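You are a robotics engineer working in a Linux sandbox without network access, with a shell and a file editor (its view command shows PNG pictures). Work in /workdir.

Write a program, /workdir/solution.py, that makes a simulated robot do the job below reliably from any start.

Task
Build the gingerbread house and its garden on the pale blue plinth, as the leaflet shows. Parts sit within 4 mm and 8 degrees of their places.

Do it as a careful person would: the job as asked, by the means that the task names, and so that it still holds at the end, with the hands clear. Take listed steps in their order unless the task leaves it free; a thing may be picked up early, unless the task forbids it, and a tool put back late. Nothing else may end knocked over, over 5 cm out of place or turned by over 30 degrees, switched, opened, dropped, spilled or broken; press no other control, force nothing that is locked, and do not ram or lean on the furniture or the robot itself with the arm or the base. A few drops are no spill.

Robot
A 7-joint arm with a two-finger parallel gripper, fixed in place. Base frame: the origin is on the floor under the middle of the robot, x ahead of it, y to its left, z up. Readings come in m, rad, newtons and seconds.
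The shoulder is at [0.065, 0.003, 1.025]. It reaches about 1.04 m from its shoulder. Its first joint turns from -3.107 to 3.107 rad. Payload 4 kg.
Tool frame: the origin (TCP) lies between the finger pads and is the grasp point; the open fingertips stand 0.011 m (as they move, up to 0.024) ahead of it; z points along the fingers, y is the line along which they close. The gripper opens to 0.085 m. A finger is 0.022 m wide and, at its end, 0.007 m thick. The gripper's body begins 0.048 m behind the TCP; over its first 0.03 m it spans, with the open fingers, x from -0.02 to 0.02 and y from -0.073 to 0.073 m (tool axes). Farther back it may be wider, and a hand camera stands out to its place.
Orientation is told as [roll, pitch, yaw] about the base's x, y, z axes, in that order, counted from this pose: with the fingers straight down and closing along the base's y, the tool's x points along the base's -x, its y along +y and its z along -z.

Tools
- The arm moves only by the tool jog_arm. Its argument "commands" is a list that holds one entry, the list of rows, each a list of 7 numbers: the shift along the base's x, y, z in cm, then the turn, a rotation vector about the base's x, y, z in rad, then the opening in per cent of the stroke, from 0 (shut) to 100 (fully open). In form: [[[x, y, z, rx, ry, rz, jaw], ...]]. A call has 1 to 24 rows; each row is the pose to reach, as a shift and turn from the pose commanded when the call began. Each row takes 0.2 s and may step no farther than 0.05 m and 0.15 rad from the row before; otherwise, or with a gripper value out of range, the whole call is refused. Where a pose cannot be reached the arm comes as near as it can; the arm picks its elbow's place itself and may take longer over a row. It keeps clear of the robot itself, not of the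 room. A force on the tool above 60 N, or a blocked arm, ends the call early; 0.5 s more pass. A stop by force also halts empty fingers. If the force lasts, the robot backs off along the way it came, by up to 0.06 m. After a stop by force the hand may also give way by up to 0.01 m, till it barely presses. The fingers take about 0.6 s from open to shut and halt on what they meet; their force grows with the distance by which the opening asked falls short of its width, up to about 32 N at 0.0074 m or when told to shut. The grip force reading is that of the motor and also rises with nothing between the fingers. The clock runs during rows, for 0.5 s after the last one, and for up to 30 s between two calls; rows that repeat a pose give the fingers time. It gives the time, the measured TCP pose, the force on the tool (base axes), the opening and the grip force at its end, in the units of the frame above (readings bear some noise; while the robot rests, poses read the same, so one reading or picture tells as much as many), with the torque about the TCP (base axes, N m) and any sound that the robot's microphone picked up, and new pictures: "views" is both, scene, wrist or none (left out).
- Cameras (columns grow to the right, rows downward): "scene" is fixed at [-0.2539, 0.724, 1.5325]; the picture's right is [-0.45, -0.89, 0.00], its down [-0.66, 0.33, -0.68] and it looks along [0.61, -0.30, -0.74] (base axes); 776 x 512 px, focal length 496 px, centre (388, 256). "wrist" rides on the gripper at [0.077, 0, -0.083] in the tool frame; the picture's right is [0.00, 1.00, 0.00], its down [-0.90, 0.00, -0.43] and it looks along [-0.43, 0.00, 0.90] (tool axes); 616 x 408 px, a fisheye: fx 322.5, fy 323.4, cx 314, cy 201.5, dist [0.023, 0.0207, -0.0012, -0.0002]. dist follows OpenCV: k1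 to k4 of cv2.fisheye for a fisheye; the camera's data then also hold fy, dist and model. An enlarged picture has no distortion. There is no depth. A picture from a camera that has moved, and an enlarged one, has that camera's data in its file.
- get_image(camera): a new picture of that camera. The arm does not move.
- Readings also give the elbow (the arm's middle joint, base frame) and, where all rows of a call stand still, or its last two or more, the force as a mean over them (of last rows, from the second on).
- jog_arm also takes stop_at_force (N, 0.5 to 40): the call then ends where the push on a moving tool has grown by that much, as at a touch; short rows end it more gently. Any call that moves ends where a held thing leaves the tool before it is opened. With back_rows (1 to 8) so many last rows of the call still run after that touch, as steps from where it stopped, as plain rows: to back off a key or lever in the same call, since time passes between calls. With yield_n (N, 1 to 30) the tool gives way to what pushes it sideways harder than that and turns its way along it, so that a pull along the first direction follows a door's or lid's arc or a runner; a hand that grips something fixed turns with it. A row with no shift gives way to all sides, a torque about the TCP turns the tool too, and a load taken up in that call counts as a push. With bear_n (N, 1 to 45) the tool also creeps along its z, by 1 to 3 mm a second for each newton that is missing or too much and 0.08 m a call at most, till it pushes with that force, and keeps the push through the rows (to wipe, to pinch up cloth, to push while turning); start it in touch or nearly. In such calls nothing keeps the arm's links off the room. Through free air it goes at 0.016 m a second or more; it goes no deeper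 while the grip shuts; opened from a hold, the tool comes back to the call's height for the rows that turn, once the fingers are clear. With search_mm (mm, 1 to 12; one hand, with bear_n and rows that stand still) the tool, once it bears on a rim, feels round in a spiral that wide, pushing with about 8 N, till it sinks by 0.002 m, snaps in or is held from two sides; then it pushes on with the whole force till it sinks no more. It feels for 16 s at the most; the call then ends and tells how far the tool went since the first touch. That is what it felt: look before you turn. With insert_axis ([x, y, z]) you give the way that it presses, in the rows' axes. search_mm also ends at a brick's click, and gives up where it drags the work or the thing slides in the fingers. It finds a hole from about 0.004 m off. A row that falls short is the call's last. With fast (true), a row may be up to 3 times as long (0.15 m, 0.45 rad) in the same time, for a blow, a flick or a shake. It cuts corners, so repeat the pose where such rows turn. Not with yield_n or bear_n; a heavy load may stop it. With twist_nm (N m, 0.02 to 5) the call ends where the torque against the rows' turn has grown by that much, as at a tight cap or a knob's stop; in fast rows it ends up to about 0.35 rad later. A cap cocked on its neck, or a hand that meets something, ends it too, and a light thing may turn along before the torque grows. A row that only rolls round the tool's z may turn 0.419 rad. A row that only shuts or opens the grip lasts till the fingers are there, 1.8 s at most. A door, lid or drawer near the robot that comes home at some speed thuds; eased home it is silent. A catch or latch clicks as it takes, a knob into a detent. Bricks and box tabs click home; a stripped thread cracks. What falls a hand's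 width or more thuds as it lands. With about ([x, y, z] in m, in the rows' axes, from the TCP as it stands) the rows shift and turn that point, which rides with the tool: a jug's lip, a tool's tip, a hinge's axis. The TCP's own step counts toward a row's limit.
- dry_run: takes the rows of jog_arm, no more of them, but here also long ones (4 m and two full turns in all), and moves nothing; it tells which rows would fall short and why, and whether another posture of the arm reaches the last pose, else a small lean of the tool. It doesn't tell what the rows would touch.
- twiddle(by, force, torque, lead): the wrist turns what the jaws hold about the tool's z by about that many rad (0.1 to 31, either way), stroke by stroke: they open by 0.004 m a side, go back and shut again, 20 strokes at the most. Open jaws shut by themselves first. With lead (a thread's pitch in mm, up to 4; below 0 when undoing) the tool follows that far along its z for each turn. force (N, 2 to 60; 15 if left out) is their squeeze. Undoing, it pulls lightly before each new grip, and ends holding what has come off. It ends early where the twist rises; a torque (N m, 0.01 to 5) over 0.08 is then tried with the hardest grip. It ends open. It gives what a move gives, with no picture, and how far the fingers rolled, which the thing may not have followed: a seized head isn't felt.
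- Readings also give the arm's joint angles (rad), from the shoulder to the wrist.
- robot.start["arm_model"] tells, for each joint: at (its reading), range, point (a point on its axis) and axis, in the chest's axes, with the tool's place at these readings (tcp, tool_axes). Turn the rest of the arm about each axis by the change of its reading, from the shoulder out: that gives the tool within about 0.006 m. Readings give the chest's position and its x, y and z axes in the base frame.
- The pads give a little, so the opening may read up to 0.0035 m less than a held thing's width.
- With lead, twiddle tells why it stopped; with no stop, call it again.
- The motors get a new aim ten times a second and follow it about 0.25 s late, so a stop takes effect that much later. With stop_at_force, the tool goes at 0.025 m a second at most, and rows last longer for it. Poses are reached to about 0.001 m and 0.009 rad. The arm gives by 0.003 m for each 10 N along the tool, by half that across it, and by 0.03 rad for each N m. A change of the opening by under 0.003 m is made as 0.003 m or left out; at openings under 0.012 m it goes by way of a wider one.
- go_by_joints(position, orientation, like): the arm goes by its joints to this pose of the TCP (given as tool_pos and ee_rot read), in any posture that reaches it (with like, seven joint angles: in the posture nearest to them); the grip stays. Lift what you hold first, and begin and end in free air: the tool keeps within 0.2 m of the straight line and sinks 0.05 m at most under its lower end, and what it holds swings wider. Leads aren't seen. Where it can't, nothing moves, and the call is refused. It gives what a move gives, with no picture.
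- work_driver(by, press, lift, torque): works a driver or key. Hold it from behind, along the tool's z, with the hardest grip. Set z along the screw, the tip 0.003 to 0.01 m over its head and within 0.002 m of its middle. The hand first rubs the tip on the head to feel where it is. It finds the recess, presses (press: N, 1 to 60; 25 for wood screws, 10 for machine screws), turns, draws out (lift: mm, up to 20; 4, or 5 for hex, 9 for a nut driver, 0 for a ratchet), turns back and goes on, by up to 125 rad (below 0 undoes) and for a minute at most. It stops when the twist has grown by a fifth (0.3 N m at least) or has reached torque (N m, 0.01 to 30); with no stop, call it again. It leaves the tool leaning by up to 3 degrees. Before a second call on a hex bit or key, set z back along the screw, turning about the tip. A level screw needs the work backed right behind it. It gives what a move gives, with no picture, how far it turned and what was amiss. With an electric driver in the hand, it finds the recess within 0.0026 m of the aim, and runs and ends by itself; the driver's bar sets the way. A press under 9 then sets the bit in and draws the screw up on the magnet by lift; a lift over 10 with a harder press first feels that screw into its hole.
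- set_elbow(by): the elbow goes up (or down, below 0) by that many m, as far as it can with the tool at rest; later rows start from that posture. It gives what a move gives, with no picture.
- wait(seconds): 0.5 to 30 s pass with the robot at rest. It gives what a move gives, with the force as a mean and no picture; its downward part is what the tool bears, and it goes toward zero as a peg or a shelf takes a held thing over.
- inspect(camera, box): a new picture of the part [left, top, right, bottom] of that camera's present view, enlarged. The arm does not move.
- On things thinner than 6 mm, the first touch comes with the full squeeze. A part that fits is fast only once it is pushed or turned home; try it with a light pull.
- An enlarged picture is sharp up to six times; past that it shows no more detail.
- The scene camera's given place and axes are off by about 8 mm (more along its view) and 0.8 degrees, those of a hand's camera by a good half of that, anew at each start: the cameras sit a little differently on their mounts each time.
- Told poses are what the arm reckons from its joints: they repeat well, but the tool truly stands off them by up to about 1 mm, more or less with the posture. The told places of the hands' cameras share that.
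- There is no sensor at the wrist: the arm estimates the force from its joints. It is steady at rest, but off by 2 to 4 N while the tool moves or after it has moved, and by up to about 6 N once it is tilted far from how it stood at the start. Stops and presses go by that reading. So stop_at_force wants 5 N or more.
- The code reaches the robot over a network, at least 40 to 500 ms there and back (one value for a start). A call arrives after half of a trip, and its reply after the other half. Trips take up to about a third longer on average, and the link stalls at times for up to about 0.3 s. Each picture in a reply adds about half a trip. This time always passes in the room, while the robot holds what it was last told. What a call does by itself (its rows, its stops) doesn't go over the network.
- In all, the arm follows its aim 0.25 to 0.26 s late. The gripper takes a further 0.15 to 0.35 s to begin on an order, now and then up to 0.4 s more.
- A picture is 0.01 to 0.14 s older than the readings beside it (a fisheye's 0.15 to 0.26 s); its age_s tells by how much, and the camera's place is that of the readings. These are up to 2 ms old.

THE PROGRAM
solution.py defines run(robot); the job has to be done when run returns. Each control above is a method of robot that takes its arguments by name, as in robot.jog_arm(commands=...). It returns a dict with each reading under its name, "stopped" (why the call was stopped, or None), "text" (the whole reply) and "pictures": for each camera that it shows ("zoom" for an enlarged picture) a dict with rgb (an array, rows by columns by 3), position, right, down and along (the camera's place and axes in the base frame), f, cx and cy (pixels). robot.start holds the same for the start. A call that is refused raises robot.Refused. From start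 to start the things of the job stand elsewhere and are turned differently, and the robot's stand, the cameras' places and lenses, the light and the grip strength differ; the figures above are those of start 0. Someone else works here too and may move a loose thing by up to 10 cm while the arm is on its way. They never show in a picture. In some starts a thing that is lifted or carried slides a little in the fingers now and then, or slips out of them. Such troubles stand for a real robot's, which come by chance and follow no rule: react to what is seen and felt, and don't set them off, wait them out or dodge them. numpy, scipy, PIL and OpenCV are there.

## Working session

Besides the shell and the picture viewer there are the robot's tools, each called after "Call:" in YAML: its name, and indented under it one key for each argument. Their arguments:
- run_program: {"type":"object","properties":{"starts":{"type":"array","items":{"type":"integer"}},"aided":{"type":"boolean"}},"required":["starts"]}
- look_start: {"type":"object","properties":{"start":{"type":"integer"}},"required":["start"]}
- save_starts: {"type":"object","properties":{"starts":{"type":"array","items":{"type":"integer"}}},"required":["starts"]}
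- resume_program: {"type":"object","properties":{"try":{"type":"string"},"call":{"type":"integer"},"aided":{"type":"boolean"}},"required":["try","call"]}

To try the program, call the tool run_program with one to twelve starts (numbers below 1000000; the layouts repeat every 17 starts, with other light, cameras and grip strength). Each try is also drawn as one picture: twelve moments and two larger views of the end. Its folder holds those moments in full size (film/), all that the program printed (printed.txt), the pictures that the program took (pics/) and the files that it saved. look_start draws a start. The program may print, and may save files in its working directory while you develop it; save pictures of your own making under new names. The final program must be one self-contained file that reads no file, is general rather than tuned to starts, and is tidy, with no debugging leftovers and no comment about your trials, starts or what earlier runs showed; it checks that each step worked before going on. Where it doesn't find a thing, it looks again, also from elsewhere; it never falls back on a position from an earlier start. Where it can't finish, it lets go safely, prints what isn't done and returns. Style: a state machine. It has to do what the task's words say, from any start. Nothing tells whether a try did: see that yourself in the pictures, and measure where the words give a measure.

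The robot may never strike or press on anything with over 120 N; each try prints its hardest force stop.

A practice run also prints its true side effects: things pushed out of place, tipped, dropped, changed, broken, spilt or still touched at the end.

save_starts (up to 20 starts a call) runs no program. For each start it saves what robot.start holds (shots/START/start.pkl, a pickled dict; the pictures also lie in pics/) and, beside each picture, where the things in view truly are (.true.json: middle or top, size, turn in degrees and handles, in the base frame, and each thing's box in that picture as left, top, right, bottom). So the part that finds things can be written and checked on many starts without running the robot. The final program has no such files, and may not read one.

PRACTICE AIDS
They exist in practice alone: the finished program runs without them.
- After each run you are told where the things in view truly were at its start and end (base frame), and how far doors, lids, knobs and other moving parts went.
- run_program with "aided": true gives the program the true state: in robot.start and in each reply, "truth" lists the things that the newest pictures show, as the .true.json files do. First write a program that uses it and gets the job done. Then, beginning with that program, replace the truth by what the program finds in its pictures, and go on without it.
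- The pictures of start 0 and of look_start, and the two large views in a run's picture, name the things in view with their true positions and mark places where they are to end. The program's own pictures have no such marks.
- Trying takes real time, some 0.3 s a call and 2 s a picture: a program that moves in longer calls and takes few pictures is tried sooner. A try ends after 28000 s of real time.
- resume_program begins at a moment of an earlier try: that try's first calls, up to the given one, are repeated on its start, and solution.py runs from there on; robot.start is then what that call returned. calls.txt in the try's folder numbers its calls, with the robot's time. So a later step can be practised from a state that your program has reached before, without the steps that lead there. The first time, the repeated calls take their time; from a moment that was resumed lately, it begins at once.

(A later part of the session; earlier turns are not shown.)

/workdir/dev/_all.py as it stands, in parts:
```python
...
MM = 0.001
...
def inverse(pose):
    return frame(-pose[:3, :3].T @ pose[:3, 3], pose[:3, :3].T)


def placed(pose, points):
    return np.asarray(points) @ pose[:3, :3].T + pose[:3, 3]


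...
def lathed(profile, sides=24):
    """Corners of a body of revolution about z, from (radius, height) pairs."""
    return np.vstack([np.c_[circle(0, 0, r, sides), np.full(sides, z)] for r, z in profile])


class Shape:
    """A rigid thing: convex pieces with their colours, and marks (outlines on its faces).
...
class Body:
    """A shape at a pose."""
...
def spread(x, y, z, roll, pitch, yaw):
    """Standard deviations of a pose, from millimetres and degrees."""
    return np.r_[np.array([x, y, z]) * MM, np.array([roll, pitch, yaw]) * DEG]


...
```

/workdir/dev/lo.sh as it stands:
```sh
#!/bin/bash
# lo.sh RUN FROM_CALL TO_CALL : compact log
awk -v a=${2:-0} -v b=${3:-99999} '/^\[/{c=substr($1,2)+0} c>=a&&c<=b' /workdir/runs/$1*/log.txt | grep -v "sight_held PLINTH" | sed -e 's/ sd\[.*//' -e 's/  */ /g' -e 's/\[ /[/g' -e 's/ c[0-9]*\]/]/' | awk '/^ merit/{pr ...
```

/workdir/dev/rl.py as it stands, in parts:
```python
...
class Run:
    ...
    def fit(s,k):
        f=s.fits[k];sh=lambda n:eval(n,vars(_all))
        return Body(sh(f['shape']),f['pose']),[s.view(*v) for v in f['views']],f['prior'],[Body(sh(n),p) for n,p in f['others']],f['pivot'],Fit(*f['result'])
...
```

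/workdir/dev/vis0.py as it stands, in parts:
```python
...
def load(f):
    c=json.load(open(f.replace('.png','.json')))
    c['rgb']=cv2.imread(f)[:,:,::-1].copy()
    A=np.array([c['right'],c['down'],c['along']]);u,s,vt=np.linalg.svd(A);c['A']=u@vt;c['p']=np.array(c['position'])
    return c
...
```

Call:
run_program:
  starts: [34,35,36,40,41,38]

```text
start 34: the program ran to its end; ended at 775 s after 463 calls; force stops 0; side effects: ginger ridge broken; picture: runs/020_start34/film.png
truly, at the start (base frame, m): candy stick middle [0.064, 0.629, 0.76], turned -45.0 degrees; window gable middle [0.315, 0.675, 0.781], turned -45.0 degrees; side wall middle [0.226, 0.764, 0.762], turned -45.0 degrees; side wall middle [0.194, 0.732, 0.762], turned -45.0 degrees; chocolate chimney middle [0.649, 0.088, 0.742], turned -57.0 degrees; door gable middle [0.283, 0.643, 0.781], turned -45.0 degrees; dark tree half middle [0.156, 0.707, 0.76], turned -45.0 degrees; dark tree half middle [0.216, 0.647, 0.76], turned -45.0 degrees; biscuit door middle [0.276, 0.587, 0.755], turned -45.0 degrees; gingerbread figure middle [0.244, 0.555, 0.763], turned -45.0 degrees; wafer fence middle [0.124, 0.675, 0.749], turned -45.0 degrees; wafer fence middle [0.184, 0.615, 0.749], turned -45.0 degrees; light tree half middle [0.467, 0.212, 0.759], turned -45.0 degrees; roof panel middle [0.614, 0.356, 0.736], turned 113.0 degrees; gumdrop middle [0.004, 0.57, 0.729], turned -45.0 degrees; light tree half middle [0.527, 0.152, 0.759], turned -45.0 degrees
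truly, at the end (base frame, m): candy stick middle [0.064, 0.629, 0.76], turned -45.0 degrees; window gable middle [0.464, 0.492, 0.782], turned -45.0 degrees; side wall middle [0.398, 0.493, 0.763], turned -135.0 degrees; side wall middle [0.464, 0.427, 0.763], turned -135.0 degrees; chocolate chimney middle [0.649, 0.088, 0.742], turned -57.0 degrees; door gable middle [0.399, 0.427, 0.782], turned -45.0 degrees; dark tree half middle [0.156, 0.707, 0.76], turned -45.0 degrees; dark tree half middle [0.216, 0.647, 0.76], turned -45.0 degrees; biscuit door middle [0.276, 0.587, 0.755], turned -45.0 degrees; gingerbread figure middle [0.244, 0.555, 0.763], turned -45.0 degrees; wafer fence middle [0.124, 0.675, 0.749], turned -45.0 degrees; wafer fence middle [0.184, 0.615, 0.749], turned -45.0 degrees; light tree half middle [0.467, 0.212, 0.759], turned -45.0 degrees; roof panel middle [0.406, 0.482, 0.824], turned -45.0 degrees; gumdrop middle [0.004, 0.57, 0.729], turned -45.0 degrees; light tree half middle [0.527, 0.152, 0.759], turned -45.0 degrees
not done: ridge roll, chimney, right dark tree half, left dark tree half, left light tree half, right light tree half, door, figure, orange gumdrop, purple gumdrop, right candy stick, left candy stick, right fence, left fence

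start 35: the program ran to its end; ended at 670 s after 450 calls; force stops 0; side effects: none; picture: runs/020_start35/film.png
truly, at the start (base frame, m): candy stick middle [0.064, 0.629, 0.76], turned -45.0 degrees; window gable middle [0.315, 0.675, 0.781], turned -45.0 degrees; side wall middle [0.226, 0.764, 0.762], turned -45.0 degrees; side wall middle [0.195, 0.732, 0.762], turned -45.0 degrees; chocolate chimney middle [0.677, 0.149, 0.745], turned 77.0 degrees; door gable middle [0.283, 0.643, 0.781], turned -45.0 degrees; dark tree half middle [0.156, 0.707, 0.76], turned -45.0 degrees; dark tree half middle [0.216, 0.647, 0.76], turned -45.0 degrees; biscuit door middle [0.276, 0.587, 0.755], turned -45.0 degrees; gingerbread figure middle [0.244, 0.555, 0.763], turned -45.0 degrees; wafer fence middle [0.124, 0.675, 0.749], turned -45.0 degrees; wafer fence middle [0.184, 0.615, 0.749], turned -45.0 degrees; light tree half middle [0.467, 0.212, 0.759], turned -45.0 degrees; roof panel middle [0.594, 0.325, 0.736], turned -45.0 degrees; gumdrop middle [0.025, 0.728, 0.734], turned 155.0 degrees; light tree half middle [0.527, 0.152, 0.759], turned -45.0 degrees
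truly, at the end (base frame, m): candy stick middle [0.064, 0.629, 0.76], turned -45.0 degrees; window gable middle [0.464, 0.492, 0.782], turned -45.0 degrees; side wall middle [0.399, 0.492, 0.763], turned -135.0 degrees; side wall middle [0.464, 0.426, 0.763], turned -135.0 degrees; chocolate chimney middle [0.677, 0.149, 0.745], turned 77.0 degrees; door gable middle [0.399, 0.427, 0.782], turned -45.0 degrees; dark tree half middle [0.156, 0.707, 0.76], turned -45.0 degrees; dark tree half middle [0.216, 0.647, 0.76], turned -45.0 degrees; biscuit door middle [0.276, 0.587, 0.755], turned -45.0 degrees; gingerbread figure middle [0.244, 0.555, 0.763], turned -45.0 degrees; wafer fence middle [0.124, 0.675, 0.749], turned -45.0 degrees; wafer fence middle [0.184, 0.615, 0.749], turned -45.0 degrees; light tree half middle [0.467, 0.212, 0.759], turned -45.0 degrees; roof panel middle [0.408, 0.484, 0.824], turned -45.0 degrees; gumdrop middle [0.025, 0.728, 0.734], turned 155.0 degrees; light tree half middle [0.527, 0.152, 0.759], turned -45.0 degrees
not done: ridge roll, chimney, right dark tree half, left dark tree half, left light tree half, right light tree half, door, figure, orange gumdrop, purple gumdrop, right candy stick, left candy stick, right fence, left fence

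start 36: the program ran to its end; ended at 817 s after 517 calls; force stops 0; side effects: none; picture: runs/020_start36/film.png
truly, at the start (base frame, m): candy stick middle [0.028, 0.665, 0.76], turned -45.0 degrees; window gable middle [0.279, 0.711, 0.781], turned -45.0 degrees; side wall middle [0.191, 0.799, 0.762], turned -45.0 degrees; side wall middle [0.159, 0.767, 0.762], turned -45.0 degrees; chocolate chimney middle [0.547, 0.238, 0.745], turned 53.0 degrees; door gable middle [0.248, 0.679, 0.781], turned -45.0 degrees; dark tree half middle [0.12, 0.742, 0.76], turned -45.0 degrees; dark tree half middle [0.18, 0.682, 0.76], turned -45.0 degrees; biscuit door middle [0.241, 0.622, 0.755], turned -45.0 degrees; gingerbread figure middle [0.209, 0.59, 0.763], turned -45.0 degrees; wafer fence middle [0.089, 0.711, 0.749], turned -45.0 degrees; wafer fence middle [0.149, 0.651, 0.749], turned -45.0 degrees; light tree half middle [0.431, 0.247, 0.759], turned -45.0 degrees; roof panel middle [0.603, 0.382, 0.736], turned 126.0 degrees; gumdrop middle [0.042, 0.698, 0.74], turned 160.0 degrees; light tree half middle [0.491, 0.187, 0.759], turned -45.0 degrees
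truly, at the end (base frame, m): candy stick middle [0.028, 0.665, 0.76], turned -45.0 degrees; window gable middle [0.429, 0.528, 0.782], turned -45.0 degrees; side wall middle [0.363, 0.528, 0.763], turned -135.0 degrees; side wall middle [0.429, 0.462, 0.763], turned -135.0 degrees; chocolate chimney middle [0.547, 0.238, 0.745], turned 53.0 degrees; door gable middle [0.363, 0.462, 0.782], turned -45.0 degrees; dark tree half middle [0.12, 0.742, 0.76], turned -45.0 degrees; dark tree half middle [0.18, 0.682, 0.76], turned -45.0 degrees; biscuit door middle [0.241, 0.622, 0.755], turned -45.0 degrees; gingerbread figure middle [0.209, 0.59, 0.763], turned -45.0 degrees; wafer fence middle [0.089, 0.711, 0.749], turned -45.0 degrees; wafer fence middle [0.149, 0.651, 0.749], turned -45.0 degrees; light tree half middle [0.431, 0.247, 0.759], turned -45.0 degrees; roof panel middle [0.371, 0.518, 0.824], turned -45.0 degrees; gumdrop middle [0.042, 0.698, 0.74], turned 160.0 degrees; light tree half middle [0.491, 0.187, 0.759], turned -45.0 degrees
not done: ridge roll, chimney, right dark tree half, left dark tree half, left light tree half, right light tree half, door, figure, orange gumdrop, purple gumdrop, right candy stick, left candy stick, right fence, left fence

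start 40: the program ran to its end; ended at 866 s after 437 calls; force stops 0; side effects: none; picture: runs/020_start40/film.png
truly, at the start (base frame, m): candy stick middle [0.099, 0.523, 0.76], turned -45.0 degrees; window gable middle [0.35, 0.569, 0.781], turned -45.0 degrees; side wall middle [0.262, 0.658, 0.762], turned -45.0 degrees; side wall middle [0.23, 0.626, 0.762], turned -45.0 degrees; chocolate chimney middle [0.648, -0.099, 0.731], turned 30.0 degrees; door gable middle [0.318, 0.537, 0.781], turned -45.0 degrees; dark tree half middle [0.191, 0.601, 0.76], turned -45.0 degrees; dark tree half middle [0.251, 0.541, 0.76], turned -45.0 degrees; biscuit door middle [0.311, 0.481, 0.755], turned -45.0 degrees; gingerbread figure middle [0.279, 0.449, 0.763], turned -45.0 degrees; wafer fence middle [0.159, 0.569, 0.749], turned -45.0 degrees; wafer fence middle [0.219, 0.509, 0.749], turned -45.0 degrees; light tree half middle [0.502, 0.106, 0.759], turned -45.0 degrees; roof panel middle [0.629, 0.219, 0.736], turned -45.0 degrees; gumdrop middle [0.011, 0.641, 0.734], turned -163.0 degrees; light tree half middle [0.562, 0.046, 0.759], turned -45.0 degrees
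truly, at the end (base frame, m): candy stick middle [0.099, 0.523, 0.76], turned -45.0 degrees; window gable middle [0.499, 0.386, 0.782], turned -45.0 degrees; side wall middle [0.434, 0.386, 0.763], turned -135.0 degrees; side wall middle [0.499, 0.321, 0.763], turned 45.0 degrees; chocolate chimney middle [0.648, -0.099, 0.731], turned 30.0 degrees; door gable middle [0.434, 0.321, 0.782], turned -45.0 degrees; dark tree half middle [0.191, 0.601, 0.76], turned -45.0 degrees; dark tree half middle [0.251, 0.541, 0.76], turned -45.0 degrees; biscuit door middle [0.311, 0.481, 0.755], turned -45.0 degrees; gingerbread figure middle [0.279, 0.449, 0.763], turned -45.0 degrees; wafer fence middle [0.159, 0.569, 0.749], turned -45.0 degrees; wafer fence middle [0.219, 0.509, 0.749], turned -45.0 degrees; light tree half middle [0.502, 0.106, 0.759], turned -45.0 degrees; roof panel middle [0.443, 0.378, 0.824], turned 135.0 degrees; gumdrop middle [0.011, 0.641, 0.734], turned -163.0 degrees; light tree half middle [0.562, 0.046, 0.759], turned -45.0 degrees
not done: ridge roll, chimney, right dark tree half, left dark tree half, left light tree half, right light tree half, door, figure, orange gumdrop, purple gumdrop, right candy stick, left candy stick, right fence, left fence

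start 41: the program ran to its end; ended at 810 s after 501 calls; force stops 0; side effects: ginger ridge broken; picture: runs/020_start41/film.png
truly, at the start (base frame, m): candy stick middle [0.028, 0.665, 0.76], turned -45.0 degrees; window gable middle [0.279, 0.711, 0.781], turned -45.0 degrees; side wall middle [0.191, 0.799, 0.762], turned -45.0 degrees; side wall middle [0.159, 0.767, 0.762], turned -45.0 degrees; chocolate chimney middle [0.543, 0.099, 0.745], turned -82.0 degrees; door gable middle [0.248, 0.679, 0.781], turned -45.0 degrees; dark tree half middle [0.12, 0.742, 0.76], turned -45.0 degrees; dark tree half middle [0.18, 0.682, 0.76], turned -45.0 degrees; biscuit door middle [0.241, 0.622, 0.755], turned -45.0 degrees; gingerbread figure middle [0.209, 0.59, 0.763], turned -45.0 degrees; wafer fence middle [0.089, 0.711, 0.749], turned -45.0 degrees; wafer fence middle [0.149, 0.651, 0.749], turned -45.0 degrees; light tree half middle [0.431, 0.247, 0.759], turned -45.0 degrees; roof panel middle [0.691, 0.333, 0.736], turned 156.0 degrees; gumdrop middle [0.014, 0.786, 0.734], turned -112.0 degrees; light tree half middle [0.491, 0.187, 0.759], turned -45.0 degrees
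truly, at the end (base frame, m): candy stick middle [0.028, 0.665, 0.76], turned -45.0 degrees; window gable middle [0.429, 0.527, 0.782], turned -45.0 degrees; side wall middle [0.363, 0.528, 0.763], turned -135.0 degrees; side wall middle [0.429, 0.462, 0.763], turned -135.0 degrees; chocolate chimney middle [0.543, 0.099, 0.745], turned -82.0 degrees; door gable middle [0.364, 0.462, 0.782], turned -45.0 degrees; dark tree half middle [0.12, 0.742, 0.76], turned -45.0 degrees; dark tree half middle [0.18, 0.682, 0.76], turned -45.0 degrees; biscuit door middle [0.241, 0.622, 0.755], turned -45.0 degrees; gingerbread figure middle [0.209, 0.59, 0.763], turned -45.0 degrees; wafer fence middle [0.089, 0.711, 0.749], turned -45.0 degrees; wafer fence middle [0.149, 0.65, 0.749], turned -45.0 degrees; light tree half middle [0.431, 0.247, 0.759], turned -45.0 degrees; roof panel middle [0.373, 0.519, 0.824], turned 135.0 degrees; gumdrop middle [0.014, 0.786, 0.734], turned -112.0 degrees; light tree half middle [0.491, 0.187, 0.759], turned -45.0 degrees
stopped: stopped in row 3: the held thing left the tool; the commanded pose is now the measured one
not done: ridge roll, chimney, right dark tree half, left dark tree half, left light tree half, right light tree half, door, figure, orange gumdrop, purple gumdrop, right candy stick, left candy stick, right fence, left fence

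start 38: the program ran to its end; ended at 701 s after 476 calls; force stops 0; side effects: none; picture: runs/020_start38/film.png
truly, at the start (base frame, m): candy stick middle [-0.007, 0.629, 0.76], turned -45.0 degrees; window gable middle [0.244, 0.675, 0.781], turned -45.0 degrees; side wall middle [0.156, 0.764, 0.762], turned -45.0 degrees; side wall middle [0.124, 0.732, 0.762], turned -45.0 degrees; chocolate chimney middle [0.339, 0.199, 0.742], turned 54.0 degrees; door gable middle [0.212, 0.643, 0.781], turned -45.0 degrees; dark tree half middle [0.085, 0.707, 0.76], turned -45.0 degrees; dark tree half middle [0.145, 0.647, 0.76], turned -45.0 degrees; biscuit door middle [0.205, 0.587, 0.755], turned -45.0 degrees; gingerbread figure middle [0.173, 0.555, 0.763], turned -45.0 degrees; wafer fence middle [0.053, 0.675, 0.749], turned -45.0 degrees; wafer fence middle [0.113, 0.615, 0.749], turned -45.0 degrees; light tree half middle [0.396, 0.212, 0.759], turned -45.0 degrees; roof panel middle [0.57, 0.322, 0.736], turned -46.0 degrees; gumdrop middle [0.033, 0.774, 0.734], turned 28.0 degrees; light tree half middle [0.456, 0.152, 0.759], turned -45.0 degrees
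truly, at the end (base frame, m): candy stick middle [-0.007, 0.629, 0.76], turned -45.0 degrees; window gable middle [0.393, 0.492, 0.782], turned -45.0 degrees; side wall middle [0.328, 0.492, 0.763], turned -135.0 degrees; side wall middle [0.394, 0.427, 0.763], turned -135.0 degrees; chocolate chimney middle [0.339, 0.199, 0.742], turned 54.0 degrees; door gable middle [0.328, 0.427, 0.782], turned -45.0 degrees; dark tree half middle [0.085, 0.707, 0.76], turned -45.0 degrees; dark tree half middle [0.145, 0.647, 0.76], turned -45.0 degrees; biscuit door middle [0.205, 0.587, 0.755], turned -45.0 degrees; gingerbread figure middle [0.173, 0.555, 0.763], turned -45.0 degrees; wafer fence middle [0.053, 0.675, 0.749], turned -45.0 degrees; wafer fence middle [0.113, 0.615, 0.749], turned -45.0 degrees; light tree half middle [0.396, 0.212, 0.759], turned -45.0 degrees; roof panel middle [0.337, 0.484, 0.824], turned -45.0 degrees; gumdrop middle [0.033, 0.774, 0.734], turned 28.0 degrees; light tree half middle [0.456, 0.152, 0.759], turned -45.0 degrees
not done: ridge roll, chimney, right dark tree half, left dark tree half, left light tree half, right light tree half, door, figure, orange gumdrop, purple gumdrop, right candy stick, left candy stick, right fence, left fence
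```

```bash
cd /workdir/dev; for s in 34 35; do echo == $s; ./lo.sh 020_start$s 0 9999 150 | awk '/ridge roll/{f=1} f' | head -45; done; grep -h "locate" ../runs/020_start34/log.txt | head -6
```

```text
== 34
 locate ridge roll m0.60 [-55. -236. -10.] up[0. 0. 1.] x[0. 1. 0.]
 locate chimney m0.64 [-79. -417. 0.] up[0.2 -0. 1. ] x[0.2 1. 0.2]
 locate orange gumdrop m0.63 [-196. 380. -14.] up[-1. -0. 0.1] x[-0.1 0. -1. ]
 locate purple gumdrop m0.83 [149. 139. -7.] up[0. -0. 1.] x[-1. -0.2 0. ]
[38 t66] choose w85.3 g0.1 F[-1. 0. 0.] 
[38 t66] reach door gable w85.3 g0.1 F[-1. 0. 0.] 
 fit12 sight_part DOOR_GABLE m0.89 d[-1. -0.7 0.1][0. -0.1 0.1]
[43 t100] grip w19.7 g0.1 F[-1. -0. 2.] plan 0.2 g0.2 pk0.0 z[-0. 0.2 -1. ] x[-0. -1. -0.2] -> z[-0. 0.2 -1. ] x[-0. -1. -0.2] r2 True
 fit13 sight_part DOOR_GABLE m0.81 d[-0.2 0.2 0.3][0.1 -0.2 -0.1]
[46 t104] lift w6.7 g2.8 F[-1. -0. 2.] 
[47 t106] carry w6.7 g2.9 F[-0. 0. 0.] 
[49 t110] approach w6.7 g2.8 F[-1. 2. 1.] 
 fit15 sight_held DOOR_GABLE m0.75 d[0.6 -0.4 0.9][0.3 -0.1 0.1]
[55 t115] align w6.7 g3.4 F[-0. 0. 2.] off[1.6 0.1 42.3][0.3 -0.2 0.2] done=False
 fit17 sight_held DOOR_GABLE m0.71 d[0.1 -0. 0.3][0. 0. 0.1]
[59 t116] insert w6.7 g2.9 F[-0. 0. 2.] off[0.8 0.1 17.4][0.2 -0.1 0.3] done=False
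 fit19 sight_held DOOR_GABLE m0.74 d[0. -0.5 -0.3][-0.5 -0.1 0. ]
 fit21 sight_held DOOR_GABLE m0.75 d[0.5 -0.2 0. ][0. -0.3 0. ]
[70 t126] release w6.7 g3.0 F[-0. 1. 3.] off[0.6 -0.1 0.7][-0. -0.3 0.3] done=False
[72 t132] check w15.7 g0.2 F[-0. 0. -0.] off[0. 0. 0.][0. 0. 0.] done=False
 fit22 confirm DOOR_GABLE m0.87 d[0.3 0.1 1. ][0.1 -0.4 -0.1]
[75 t132] choose door gable w15.7 g0.0 F[-0. 0. -0.] off[0.3 0.1 1. ][0.1 -0.4 -0.1] done=True
[75 t132] reach window gable w15.7 g0.0 F[-0. 0. -0.] 
 fit23 sight_part WINDOW_GABLE m0.88 d[-0.6 0.3 -0.2][0. 0.7 0. ]
[83 t150] grip w19.7 g0.0 F[0. 0. 2.] plan 0.7 g0.5 pk0.2 z[0. 0.4 -0.9] x[0. 0.9 0.4] -> z[0. 0.4 -0.9] x[0. 0.9 0.4] r2 True
 fit24 sight_part WINDOW_GABLE m0.84 d[0.1 -0.1 0. ][-0.1 0.2 0. ]
[86 t153] lift w7.3 g3.4 F[0. -0. 2.] 
[87 t156] carry w6.7 g3.2 F[-1. 0. 0.] 
[89 t160] approach w6.7 g3.6 F[-0. 0. 1.] 
 fit26 sight_held WINDOW_GABLE m0.75 d[0.6 -0. 0.4][-0.2 -0.9 0.4]
[95 t166] align w6.7 g3.0 F[-0. 1. 3.] off[0.3 -0. 42.4][-0. -0.8 0.2] done=False
 fit28 sight_held WINDOW_GABLE m0.72 d[-0.1 0. -0.1][-0.1 -0.2 0. ]
[99 t166] insert w6.7 g3.1 F[-0. 1. 3.] off[0.3 -0.2 16.7][-0.2 -0.2 0.2] done=False
 fit30 sight_held WINDOW_GABLE m0.75 d[0.1 -0.2 0.4][-0. -0. -0.]
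 fit32 sight_held WINDOW_GABLE m0.77 d[-0.2 0.4 -0.3][0.4 0.2 -0.3]
[110 t176] release w6.7 g3.2 F[-1. 1. 2.] off[-0.1 0.2 -0.1][0.3 -0. -0.1] done=False
[112 t182] check w15.7 g0.0 F[-2. 1. -1.] off[0. 0. 0.][0. 0. 0.] done=False
 fit33 confirm WINDOW_GABLE m0.87 d[0.2 0.6 -0.5][-0.2 0.1 -0.1]
[115 t183] choose window gable w15.7 g0.0 F[-2. 1. -1.] off[0.2 0.6 -0.5][-0.2 0.1 -0.1] done=True
[115 t183] reach right wall w15.7 g0.0 F[-2. 1. -1.] 
 fit34 sight_part WALL m0.93 d[-0. -0. 0.1][0.1 -0.3 -0.1]
[121 t198] grip w19.7 g0.1 F[-1. 1. 4.] plan 4.5 g0.9 pk0.0 z[0. 0.4 -0.9] x[0. 0.9 0.4] -> z[0.4 -0. -0.9] x[0.9 0. 0.4] r3 True
 fit35 sight_part WALL m0.80 d[0. -0.1 0.4][0.1 -0.2 -0. ]
[124 t201] lift w6.7 g3.4 F[-1. 1. 4.] 
[125 t203] carry w6.7 g3.2 F[-1. 0. 0.] 
== 35
 locate ridge roll m0.50 [-55. -235. -9.] up[-0. 0. 1.] x[0. 1. -0.]
 locate chimney m0.58 [-16. -393. 4.] up[0. 0. 1.] x[-0.9 -0.5 0. ]
 locate orange gumdrop m0.65 [-68. 478. -8.] up[0. -0. 1.] x[-0.7 -0.7 0. ]
 locate purple gumdrop m0.82 [148. 146. -8.] up[-0. 0. 1.] x[-0.3 0.9 -0. ]
[40 t61] choose w85.1 g0.0 F[0. -0. 2.] 
[40 t61] reach door gable w85.1 g0.0 F[0. -0. 2.] 
 fit11 sight_part DOOR_GABLE m0.77 d[-0.4 1.4 0.1][1. -0. -0.4]
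[45 t95] grip w19.6 g0.0 F[3. 0. 0.] plan 0.2 g0.2 pk0.0 z[-0. 0.2 -1. ] x[-0. -1. -0.2] -> z[-0. 0.2 -1. ] x[-0. -1. -0.2] r2 True
 fit12 sight_part DOOR_GABLE m0.67 d[-0.1 -1.5 0.3][-1.1 -0.1 0.5]
[48 t97] lift w6.8 g4.5 F[2. 1. 2.] 
[49 t100] carry w6.8 g5.0 F[2. -0. -1.] 
[51 t103] approach w6.8 g5.1 F[0. 1. 2.] 
 fit14 sight_held DOOR_GABLE m0.65 d[0.3 0.8 0.6][0.8 0.1 -0.4]
[57 t107] align w6.8 g4.6 F[0. 1. 3.] off[0.7 1.1 42.6][0.8 -0.1 -0.3] done=False
 fit16 sight_held DOOR_GABLE m0.63 d[0.2 0.3 0.6][0.2 0.1 -0.2]
[61 t108] insert w6.8 g4.5 F[0. 1. 3.] off[0.1 0.2 17.3][0.2 -0.1 -0.3] done=False
 fit18 sight_held DOOR_GABLE m0.66 d[0. -0.4 -0.1][-0.1 -0. -0. ]
 fit20 sight_held DOOR_GABLE m0.64 d[-0.1 0.2 -0.4][0.1 0. -0.1]
[72 t116] release w6.8 g4.5 F[2. -1. 4.] off[0.2 0.3 0.9][0.2 -0.1 -0.3] done=False
[74 t121] check w15.6 g0.1 F[-0. 0. 1.] off[0. 0. 0.][0. 0. 0.] done=False
 fit21 confirm DOOR_GABLE m0.69 d[0.3 0.3 1.1][0.4 -0.1 -0.2]
[77 t122] choose door gable w15.6 g0.1 F[-0. 0. 1.] off[0.3 0.3 1.1][0.4 -0.1 -0.2] done=True
[77 t122] reach window gable w15.6 g0.1 F[-0. 0. 1.] 
 fit22 sight_part WINDOW_GABLE m0.73 d[0. 0.3 0.2][0.2 -0.2 -0. ]
[82 t130] grip w19.6 g0.1 F[1. -2. -1.] plan 0.7 g0.5 pk0.1 z[-0. 0.4 -0.9] x[-0. -0.9 -0.4] -> z[-0. 0.4 -0.9] x[-0. -0.9 -0.4] r2 True
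 fit23 sight_part WINDOW_GABLE m0.61 d[-0.3 0.1 0.1][-0.1 0.3 -0.4]
[85 t132] lift w7.3 g5.3 F[1. -2. -0.] 
[86 t135] carry w6.8 g5.3 F[-0. -1. -0.] 
[87 t137] approach w6.8 g5.7 F[-1. 1. 0.] 
 fit25 sight_held WINDOW_GABLE m0.67 d[0.4 0.4 1. ][0.7 -0.1 0.1]
[93 t142] align w6.8 g5.1 F[0. 0. 2.] off[-0.1 0.4 42.5][0.5 -0.2 0.2] done=False
 fit27 sight_held WINDOW_GABLE m0.68 d[0.3 -0.3 0.7][-0.1 -0. 0.3]
[97 t142] insert w6.8 g5.2 F[0. 0. 2.] off[-0.1 -0.2 17.3][-0.1 0.1 0.5] done=False
 fit29 sight_held WINDOW_GABLE m0.65 d[0.3 -0.1 0. ][-0. -0. -0.1]
 fit31 sight_held WINDOW_GABLE m0.62 d[-0.1 -0.8 -0.1][-0.5 -0.1 0.3]
[108 t150] release w6.8 g5.8 F[2. 0. 3.] off[0.2 0. 1.1][-0.5 0.1 0.2] done=False
[110 t154] check w15.6 g0.1 F[1. 1. 0.] off[0. 0. 0.][0. 0. 0.] done=False
 fit32 confirm WINDOW_GABLE m0.75 d[0.3 0.1 1.1][0.2 -0.1 -0. ]
[113 t155] choose window gable w15.6 g0.1 F[1. 1. 0.] off[0.3 0.1 1.1][0.2 -0.1 -0. ] done=True
[113 t155] reach right wall w15.6 g0.1 F[1. 1. 0.] 
 fit33 sight_part WALL m0.88 d[-0.8 -1. 0.1][0.3 0.1 -0.1]
[120 t174] grip w19.6 g0.1 F[0. -1. 0.] plan 4.9 g0.9 pk0.0 z[0. 0.4 -0.9] x[0. 0.9 0.4] -> z[0.4 -0. -0.9] x[0.9 0. 0.4] r3 True
 fit34 sight_part WALL m0.87 d[-0.1 0.6 0.1][0.5 0.1 -0. ]
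[123 t177] lift w6.8 g5.0 F[0. -0. 2.] 
[124 t179] carry w6.8 g5.5 F[-0. 0. 1.] 
   locate left roof panel m0.59 [  86. -203.   -7.] up[-0.  0.  1.] x[ 0.9 -0.4 -0. ]
   locate right roof panel m0.58 [  23. -360.   -7.] up[-0. -0.  1.] x[-0.3 -1.  -0. ]
   locate ridge roll m0.60 [ -55. -236.  -10.] up[0. 0. 1.] x[0. 1. 0.]
   locate chimney m0.64 [ -79. -417.    0.] up[ 0.2 -0.   1. ] x[0.2 1.  0.2]
   locate orange gumdrop m0.63 [-196.  380.  -14.] up[-1.  -0.   0.1] x[-0.1  0.  -1. ]
   locate purple gumdrop m0.83 [149. 139.  -7.] up[ 0. -0.  1.] x[-1.  -0.2  0. ]
```

```bash
cd /workdir/dev && for s in 34 35; do echo == $s; ./lo.sh 020_start$s 255 9999 150 | awk '/choose ridge|examine ridge/{f=1} f' | head -42; done
```

```text
== 34
[282 t418] examine ridge roll w27.3 g0.2 F[-1. 1. 0.] 
 fit76 examine ROLL m0.55 d[-0. 0.2 3.2][-0.1 -0.3 0.1]
 at_rest ridge roll m0.57 [-55. -236. -7.] up[0. 0. 1.] x[0. 1. 0.]
 seated ridge roll m0.00 
[288 t428] reach ridge roll w27.3 g0.0 F[-1. -1. -1.] 
 fit77 sight_part ROLL m0.50 d[0.7 -0.4 -0.1][0. 0. 0.2]
[292 t440] grip w27.3 g0.2 F[0. 0. 2.] plan 2.1 g0.3 pk0.0 z[-0. 0. -1.] x[0. 1. 0.] -> z[-0. -0. -1.] x[1. 0. 0.] r2 True
 fit78 sight_part ROLL m0.43 d[0.1 0.4 -0. ][0. -0.1 0.1]
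[299 t450] let_go w11.9 g2.6 F[-0. 0. 1.] 
[301 t454] choose ridge roll w26.7 g0.1 F[0. -0. -1.] off[-85.2 -234.9 -106.3][0.8 -0.5 90.1] done=False
[301 t454] examine ridge roll w26.7 g0.1 F[0. -0. -1.] 
 fit79 examine ROLL m0.57 d[-0.3 -0.5 -0.3][-6.3 0.8 -0.2]
 at_rest ridge roll m0.56 [-55. -235. -8.] up[0. -0. 1.] x[-0. -1. 0.]
 seated ridge roll m0.00 
[309 t466] reach ridge roll w26.5 g0.1 F[-0. 0. 2.] 
 fit80 sight_part ROLL m0.47 d[-0.3 -0.7 -0.1][-0. -0.3 0.2]
[314 t480] grip w26.5 g0.0 F[0. 1. 2.] plan 2.1 g0.3 pk0.0 z[-0. 0. -1.] x[-0. -1. -0.] -> z[-0. -0. -1.] x[1. 0. 0.] r2 True
 fit81 sight_part ROLL m0.41 d[0.3 -0.1 -0.1][-0. -0.3 0.1]
[321 t490] let_go w16.5 g0.0 F[0. 1. 2.] 
[323 t494] choose ridge roll w27.3 g0.1 F[0. -0. -1.] off[-85.5 -235.1 -106.8][-0.6 -0.3 -89.9] done=False
[323 t494] examine ridge roll w27.3 g0.1 F[0. -0. -1.] 
 fit82 examine ROLL m0.31 d[-0.2 -1.4 0.7][-1.2 0.4 -0. ]
 at_rest ridge roll m0.31 [-57. -235. -7.] up[0. -0. 1.] x[0. -1. 0.]
 seated ridge roll m0.00 
[330 t504] reach ridge roll w27.3 g0.0 F[-0. 0. -0.] 
 fit83 sight_part ROLL m0.33 d[0.4 -0.7 -0.1][0. -0.7 0. ]
[337 t529] grip w27.3 g0.1 F[0. 1. 2.] plan 2.6 g0.9 pk0.0 z[-0. -0. -1.] x[-0. 1. -0.] -> z[-0. -0. -1.] x[1. 0. 0.] r2 True
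 fit84 sight_part ROLL m0.27 d[-0.1 -0.2 -0.1][0. -0.2 0.1]
[344 t539] let_go w8.9 g3.9 F[0. 0. 4.] 
[346 t543] choose ridge roll w27.5 g0.1 F[0. 0. 1.] off[-86. -234.6 -106.3][0.7 -0.5 90.2] done=False
[346 t543] examine ridge roll w27.5 g0.1 F[0. 0. 1.] 
 fit85 examine ROLL m0.52 d[-0.8 -1.5 -2.2][-7.9 0.7 -0.2]
 at_rest ridge roll m0.54 [-55. -235. -10.] up[-0. 0. 1.] x[0. 1. -0.]
 seated ridge roll m0.00 
[355 t557] reach ridge roll w27.5 g0.0 F[-0. -0. 1.] 
 fit86 sight_part ROLL m0.47 d[-0.4 -0.6 -0.2][-0. -0.1 -0. ]
[360 t572] grip w27.5 g0.1 F[0. 0. 2.] plan 2.8 g0.9 pk0.2 z[-0. -0. -1.] x[-0. -1. 0.] -> z[-0. -0. -1.] x[1. 0. 0.] r2 True
 fit87 sight_part ROLL m0.41 d[-0.4 0. -0.1][-0. -0.2 -0. ]
[367 t582] let_go w11.6 g2.9 F[0. 0. 2.] 
[369 t586] choose ridge roll w27.5 g0.1 F[-0. 0. -1.] off[-85.1 -234.5 -109. ][-0.5 -0.1 -90.1] done=False
[369 t586] examine ridge roll w27.5 g0.1 F[-0. 0. -1.] 
 fit88 examine ROLL m0.49 d[0.7 0. 1.6][-1.6 0.1 0.1]
== 35
[276 t351] examine ridge roll w27.3 g0.1 F[0. 2. 0.] 
 fit77 examine ROLL m0.53 d[-0.1 -0. 2.5][0.3 -0.6 0.1]
 at_rest ridge roll m0.52 [-55. -235. -7.] up[-0. -0. 1.] x[-0. -1. -0.]
 seated ridge roll m0.00 
[282 t360] reach ridge roll w27.3 g0.0 F[0. 0. 1.] 
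 fit78 sight_part ROLL m0.50 d[0.4 -0.3 -0.1][-0. -0.3 0.1]
[287 t371] grip w27.3 g0.1 F[2. 0. 2.] plan 1.8 g0.3 pk0.0 z[-0. 0. -1.] x[0. 1. 0.] -> z[0. -0. -1.] x[1. 0. -0.] r2 True
 fit79 sight_part ROLL m0.44 d[-1.7 -0.1 0. ][0.1 -1.1 0.1]
[294 t380] let_go w11.2 g2.2 F[2. -0. 2.] 
[296 t384] choose ridge roll w26.8 g0.1 F[0. 1. -1.] off[-84.5 -236.4 -106. ][1.5 -1.4 90.1] done=False
[296 t384] examine ridge roll w26.8 g0.1 F[0. 1. -1.] 
 fit80 examine ROLL m0.49 d[1.4 0.4 -1. ][-2.9 2. -0. ]
 at_rest ridge roll m0.50 [-55. -235. -12.] up[0.1 0. 1. ] x[0. 1. 0.1]
 seated ridge roll m0.00 
[304 t395] reach ridge roll w26.8 g0.0 F[-0. -1. 2.] 
 fit81 sight_part ROLL m0.47 d[-0.6 0.5 -0.2][-0.1 -0.9 1. ]
[309 t411] grip w26.8 g0.0 F[1. -0. 2.] plan 3.1 g0.3 pk1.3 z[0. 0.1 -1. ] x[-0. -1. -0.1] -> z[0. -0. -1.] x[1. 0. -0.] r2 True
 fit82 sight_part ROLL m0.38 d[-0.5 -0.1 0.1][0.1 -0.5 -0. ]
[316 t419] let_go w11.7 g3.3 F[1. -1. 2.] 
[318 t423] choose ridge roll w27.3 g0.1 F[1. 0. 0.] off[-84.8 -233.8 -110.9][2.5 2.4 -89.6] done=False
[318 t423] examine ridge roll w27.3 g0.1 F[1. 0. 0.] 
 fit83 examine ROLL m0.48 d[0.8 -0.3 4. ][-3.6 -3.2 0. ]
 at_rest ridge roll m0.48 [-55. -235. -8.] up[0. -0. 1.] x[0. -1. 0.]
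 seated ridge roll m0.00 
[325 t431] reach ridge roll w27.3 g0.0 F[-0. 0. 1.] 
 fit84 sight_part ROLL m0.40 d[-0.2 -0.1 -0.1][-0.1 0.1 -0.1]
[329 t446] grip w27.3 g0.1 F[1. -0. 2.] plan 1.8 g0.3 pk0.0 z[-0. -0. -1.] x[0. -1. 0.] -> z[0. -0. -1.] x[1. 0. -0.] r2 True
 fit85 sight_part ROLL m0.39 d[-0.1 0.2 -0.2][-0.1 0.2 0.1]
[336 t455] let_go w9.7 g8.1 F[1. 2. 2.] 
[338 t459] choose ridge roll w27.3 g0.1 F[1. 0. -2.] off[-85.1 -234.4 -107.3][-0. 0.4 -89.5] done=False
[338 t459] examine ridge roll w27.3 g0.1 F[1. 0. -2.] 
 fit86 examine ROLL m0.41 d[0.1 -1.6 0.6][-2.5 -0.4 -0.2]
 at_rest ridge roll m0.40 [-57. -235. -8.] up[0. -0. 1.] x[0. -1. 0.]
 seated ridge roll m0.00 
[345 t467] reach ridge roll w27.3 g0.0 F[1. -1. 0.] 
 fit87 sight_part ROLL m0.37 d[0.1 0.9 -0.1][0. 0.1 0. ]
[352 t491] grip w27.3 g0.1 F[2. -0. 1.] plan 2.3 g0.9 pk0.0 z[-0. -0. -1.] x[-0. 1. -0.] -> z[0. -0. -1.] x[1. -0. -0.] r2 True
 fit88 sight_part ROLL m0.33 d[-0. 0.2 -0.2][0.1 -0. -0.1]
[359 t500] let_go w11.2 g0.5 F[1. -1. 2.] 
[361 t504] choose ridge roll w27.3 g0.1 F[1. -1. 1.] off[85.7 234.6 -107.1][0.2 -0. 90.3] done=False
[361 t504] examine ridge roll w27.3 g0.1 F[1. -1. 1.] 
 fit89 examine ROLL m0.34 d[0.2 -0.9 -0.4][3.4 -0.5 0.2]
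```

```bash
cd /workdir && python - <<'EOF'
import json,glob
seen={}
for f in sorted(glob.glob('shots/*/pics/*.true.json'))+sorted(glob.glob('shots/*/*.true.json')):
    d=json.load(open(f))
    L=d if isinstance(d,list) else d.get('things',d)
    for t in L:
        n=t.get('name') if isinstance(t,dict) else t
        if n not in seen: seen[n]=t
for n,t in seen.items(): print(str(t)[:220])
EOF
cd dev; grep -h -A1 "grip.*plan" ../runs/020_start{34,41}/log.txt | head -0; ./lo.sh 020_start41 255 9999 130 | grep -E "let_go|STOPPED|SOUND" | head -12;  ./lo.sh 020_start34 255 9999 130 | grep -E "let_go|STOPPED|SOUND|examine ROLL" | head -20
```

```text
{'name': 'candy stick', 'centre': [0.064, 0.629, 0.76], 'size': [0.01, 0.01, 0.062], 'yaw': -45.0, 'tilt': 0, 'foot_top_z': [0.729, 0.791], 'box': [344, 424, 352, 444]}
{'name': 'window gable', 'centre': [0.315, 0.675, 0.781], 'size': [0.129, 0.007, 0.105], 'yaw': -45.0, 'tilt': 0, 'foot_top_z': [0.729, 0.834], 'box': [246, 287, 283, 355]}
{'name': 'side wall', 'centre': [0.226, 0.764, 0.762], 'size': [0.084, 0.007, 0.067], 'yaw': -45.0, 'tilt': 0, 'foot_top_z': [0.729, 0.796], 'box': [214, 354, 250, 414]}
{'name': 'chocolate chimney', 'centre': [0.649, 0.088, 0.742], 'size': [0.037, 0.023, 0.039], 'yaw': -58.0, 'tilt': 10, 'foot_top_z': [0.72, 0.765], 'box': [438, 140, 453, 161]}
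{'name': 'door gable', 'centre': [0.283, 0.643, 0.781], 'size': [0.129, 0.007, 0.105], 'yaw': -45.0, 'tilt': 0, 'foot_top_z': [0.729, 0.834], 'box': [270, 293, 305, 361]}
{'name': 'dark tree half', 'centre': [0.156, 0.707, 0.76], 'size': [0.054, 0.007, 0.062], 'yaw': -45.0, 'tilt': 0, 'foot_top_z': [0.729, 0.791], 'box': [272, 393, 291, 428]}
{'name': 'biscuit door', 'centre': [0.276, 0.587, 0.755], 'size': [0.024, 0.007, 0.053], 'yaw': -45.0, 'tilt': 0, 'foot_top_z': [0.729, 0.782], 'box': [317, 314, 327, 335]}
{'name': 'gingerbread figure', 'centre': [0.244, 0.555, 0.763], 'size': [0.046, 0.007, 0.068], 'yaw': -45.0, 'tilt': 0, 'foot_top_z': [0.729, 0.796], 'box': [338, 316, 351, 342]}
{'name': 'wafer fence', 'centre': [0.124, 0.675, 0.749], 'size': [0.054, 0.007, 0.04], 'yaw': -45.0, 'tilt': 0, 'foot_top_z': [0.729, 0.769], 'box': [297, 398, 316, 436]}
{'name': 'light tree half', 'centre': [0.467, 0.212, 0.759], 'size': [0.054, 0.007, 0.066], 'yaw': -45.0, 'tilt': 0, 'foot_top_z': [0.726, 0.792], 'box': [437, 189, 445, 219]}
{'name': 'roof panel', 'centre': [0.615, 0.356, 0.736], 'size': [0.062, 0.118, 0.02], 'yaw': 113.0, 'tilt': 0, 'foot_top_z': [0.726, 0.746], 'box': [332, 176, 385, 209]}
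{'name': 'gumdrop', 'centre': [0.004, 0.57, 0.729], 'size': [0.018, 0.018, 0.029], 'yaw': -45.0, 'tilt': 90, 'foot_top_z': [0.717, 0.741], 'box': [390, 451, 410, 466]}
[340 t505] let_go w11.6 g2.2 F[0. -2. 2.] 
[362 t545] let_go w12.0 g2.3 F[-1. -3. 2.] 
 STOPPED jog_arm stopped in row 3: the held thing left the tool; the commanded pose is [0.5113, 0.2587, 0.7561] [-0.6, -3.3, -1.5]
 STOPPED jog_arm stopped in row 3: the held thing left the tool; the commanded pose is [0.5114, 0.2587, 0.7564] [-0.6, -3.3, -1.3]
[387 t593] let_go w10.4 g0.6 F[-0. -3. -1.] 
[409 t634] let_go w12.0 g3.2 F[1. -3. 1.] 
 STOPPED jog_arm stopped in row 3: the held thing left the tool; the commanded pose is [0.4937, 0.2774, 0.756] [1.3, -3.4, -0.2] 0
 STOPPED jog_arm stopped in row 3: the held thing left the tool; the commanded pose is [0.4932, 0.2775, 0.7564] [0.0, -3.2, 0.3] 0
[450 t712] let_go w10.4 g0.4 F[1. -4. 2.] 
[473 t757] let_go w12.0 g2.6 F[1. -2. 0.] 
 STOPPED jog_arm stopped in row 3: the held thing left the tool; the commanded pose is [0.5118, 0.2588, 0.7526] [0.8, -2.4, -0.6] 
[497 t802] let_go w10.4 g4.5 F[1. -2. -0.] 
 fit76 examine ROLL m0.55 d[-0. 0.2 3.2][-0.1 -0.3 0.1]
[299 t450] let_go w11.9 g2.6 F[-0. 0. 1.] 
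 fit79 examine ROLL m0.57 d[-0.3 -0.5 -0.3][-6.3 0.8 -0.2]
[321 t490] let_go w16.5 g0.0 F[0. 1. 2.] 
 fit82 examine ROLL m0.31 d[-0.2 -1.4 0.7][-1.2 0.4 -0. ]
[344 t539] let_go w8.9 g3.9 F[0. 0. 4.] 
 fit85 examine ROLL m0.52 d[-0.8 -1.5 -2.2][-7.9 0.7 -0.2]
[367 t582] let_go w11.6 g2.9 F[0. 0. 2.] 
 fit88 examine ROLL m0.49 d[0.7 0. 1.6][-1.6 0.1 0.1]
[391 t631] let_go w11.9 g3.2 F[0. 0. 1.] 
 fit91 examine ROLL m0.53 d[0.1 -0.3 -0.7][2.1 -1.4 -0.1]
[414 t674] let_go w11.9 g2.6 F[-0. -0. 2.] 
 fit94 examine ROLL m0.47 d[-0.5 0.9 1.4][-2.8 -0.2 0.3]
[437 t725] let_go w10.5 g0.0 F[-0. -1. 2.] 
 fit97 examine ROLL m0.26 d[-0.6 -2.2 2.5][-0.9 -0.7 0.5]
[459 t767] let_go w10.8 g0.3 F[-1. 0. 1.] 
```

```bash
cd /workdir/dev && python rl.py 020_start34 76 77 78 s=520 c=2
```

```text
(no output)
```

View /workdir/pics/m.png

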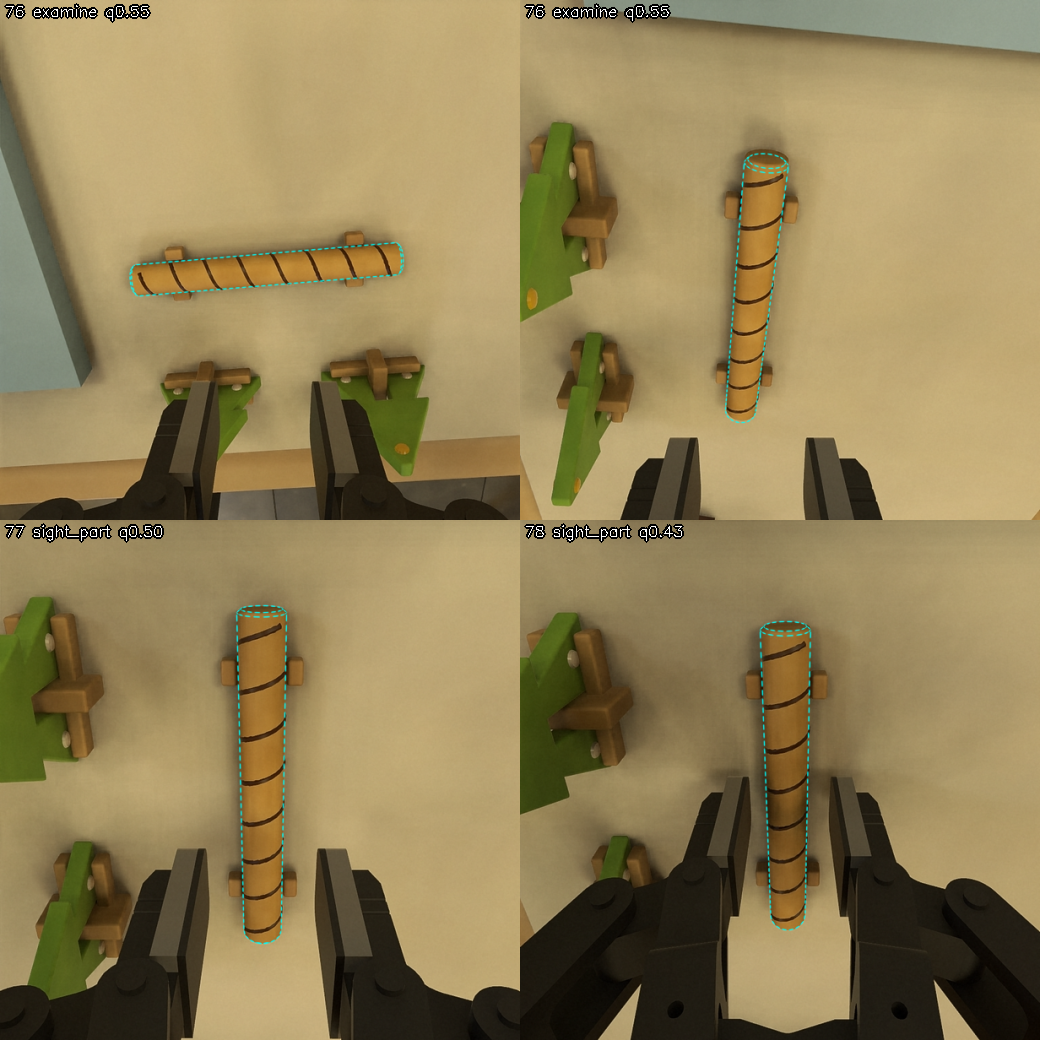

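```bash
cd /workdir/dev && cat > t26.py <<'EOF'
from rl import *
for name in ('020_start34','020_start35','020_start36','020_start38','020_start41'):
    R=Run(name);ks=[k for k,f in enumerate(R.fits) if f['shape']=='ROLL' and f['who']=='examine'][:1]
    b,V,prior,O,pv,r=R.fit(ks[0]);K=inverse(R.kit)
    s=name+' '+' '.join(str((placed(K,v.eye)/MM-[-55,-235,-10]).round()) for v in V)+'\n'
    for rad,half in ((7,59),(7,60),(7,61),(7.5,60),(6.5,59),(6.5,60),(7.5,61)):
        sh=Shape([(lathed([(rad-1,-half),(rad,1-half),(rad,half-1),(rad-1,half)],16)[:,::-1],'wafer')])
        q=fit(Body(sh,r.pose),V,spread(2,2,3,1,1,2),O,pv);q=fit(Body(sh,q.pose),V,spread(1,1,2,1,1,1),O,pv)
        s+=f' ({rad},{half}) q{q.quality:.2f} z{(K@q.pose)[2,3]/MM:.1f}'
    print(s)
EOF
python t26.py; grep -h "confirm ROLL\|check ROLL" ../runs/01[5-9]*/log.txt | cut -c1-100 | head; grep -h "choose ridge roll.*done=True" ../runs/01[5-9]*/log.txt | cut -c30-140
```

```text
020_start34 [ 74.  -8. 189.] [ -9. 118. 165.]
 (7,59) q0.63 z-6.9 (7,60) q0.64 z-6.8 (7,61) q0.59 z-7.0 (7.5,60) q0.52 z-7.6 (6.5,59) q0.57 z-7.3 (6.5,60) q0.56 z-6.5 (7.5,61) q0.51 z-8.0
020_start35 [ 66. -12. 191.] [ -3. 112. 168.]
 (7,59) q0.59 z-7.0 (7,60) q0.59 z-6.5 (7,61) q0.55 z-6.8 (7.5,60) q0.50 z-8.5 (6.5,59) q0.53 z-6.9 (6.5,60) q0.51 z-6.7 (7.5,61) q0.50 z-7.9
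020_start36 [ -53. -246.  198.] [-201. -256.  174.]
 (7,59) q0.62 z-9.0 (7,60) q0.61 z-9.1 (7,61) q0.58 z-9.3 (7.5,60) q0.52 z-9.6 (6.5,59) q0.56 z-8.5 (6.5,60) q0.55 z-8.6 (7.5,61) q0.50 z-9.0
020_start38 [ 67.  -6. 192.] [ -9. 112. 169.]
 (7,59) q0.64 z-6.9 (7,60) q0.60 z-6.5 (7,61) q0.55 z-6.6 (7.5,60) q0.51 z-7.6 (6.5,59) q0.56 z-6.9 (6.5,60) q0.54 z-6.4 (7.5,61) q0.51 z-7.4
020_start41 [ 71.   1. 191.] [-16. 115. 168.]
 (7,59) q0.67 z-6.9 (7,60) q0.66 z-6.6 (7,61) q0.60 z-6.8 (7.5,60) q0.54 z-7.7 (6.5,59) q0.58 z-7.0 (6.5,60) q0.58 z-6.2 (7.5,61) q0.54 z-7.9
   fit90 check ROLL q0.77 L501 d[-0.2 -0.8 -0.2][-0.1 -0.1  0.3] sd[0.1 0.  0.1][2.  0.1 0.1]
   fit84 check ROLL q0.75 L478 d[ 0.4 -0.5 -0.1][1.3 0.  0.1] sd[0.2 0.  0.1][1.7 0.1 0.1]
   fit93 check ROLL q0.76 L381 d[-1.1  0.4  1.6][ 0.1  0.2 -0.2] sd[0.1 0.  0.1][2.  0.1 0.1]
   fit184 check ROLL q0.08 L506 d[-1.3 -0.2  0.4][0.  0.1 0.9] sd[0.2 0.4 0.7][2.  0.9 0.6]
   fit185 check ROLL q0.08 L516 d[-1.1 -0.3  0.4][-0.   0.5 -0.5] sd[0.3 0.4 0.9][2.  1.2 0.7]
   fit85 check ROLL q0.78 L462 d[-0.  -0.4  0.9][0.  0.9 0.7] sd[0.1 0.  0.1][1.8 0.2 0.1]
   fit88 check ROLL q0.79 L500 d[ 0.3 -0.1 -0.6][ 0.1  0.9 -0. ] sd[0.1 0.  0.1][1.7 0.2 0.1]
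   fit74 check ROLL q0.78 L491 d[ 0.1 -0.   0.4][ 0.2 -0.   0.4] sd[0.1 0.  0.1][1.6 0.2 0.1]
oll w23.5 g0.2 F[ 1.  1. -0.] off[ 0.5 -0.7  0.8][-0.3 -0.   0.2] done=True
oll w23.2 g0.0 F[ 1. -1. -2.] off[ 1.3 -0.5  1.2][1.8 0.  0. ] done=True
oll w23.2 g0.1 F[-1. -2. -3.] off[-0.1  0.1  1.4][ 0.4  0.1 -0. ] done=True
roll w22.7 g0.1 F[1. 0. 0.] off[-22.7  -8.5 -91.3][ -0.4   0.1 169.5] done=True
oll w23.1 g0.2 F[-1. -0.  0.] off[-0.5 -0.1  1.6][-0.2  0.   0.3] done=True
oll w22.8 g0.0 F[ 1.  0. -1.] off[ 0.7 -0.2  1.4][0.1 0.1 0. ] done=True
oll w23.5 g0.1 F[ 1. -0. -0.] off[0.3 0.1 1.1][ 0.1 -0.1  0.2] done=True
```

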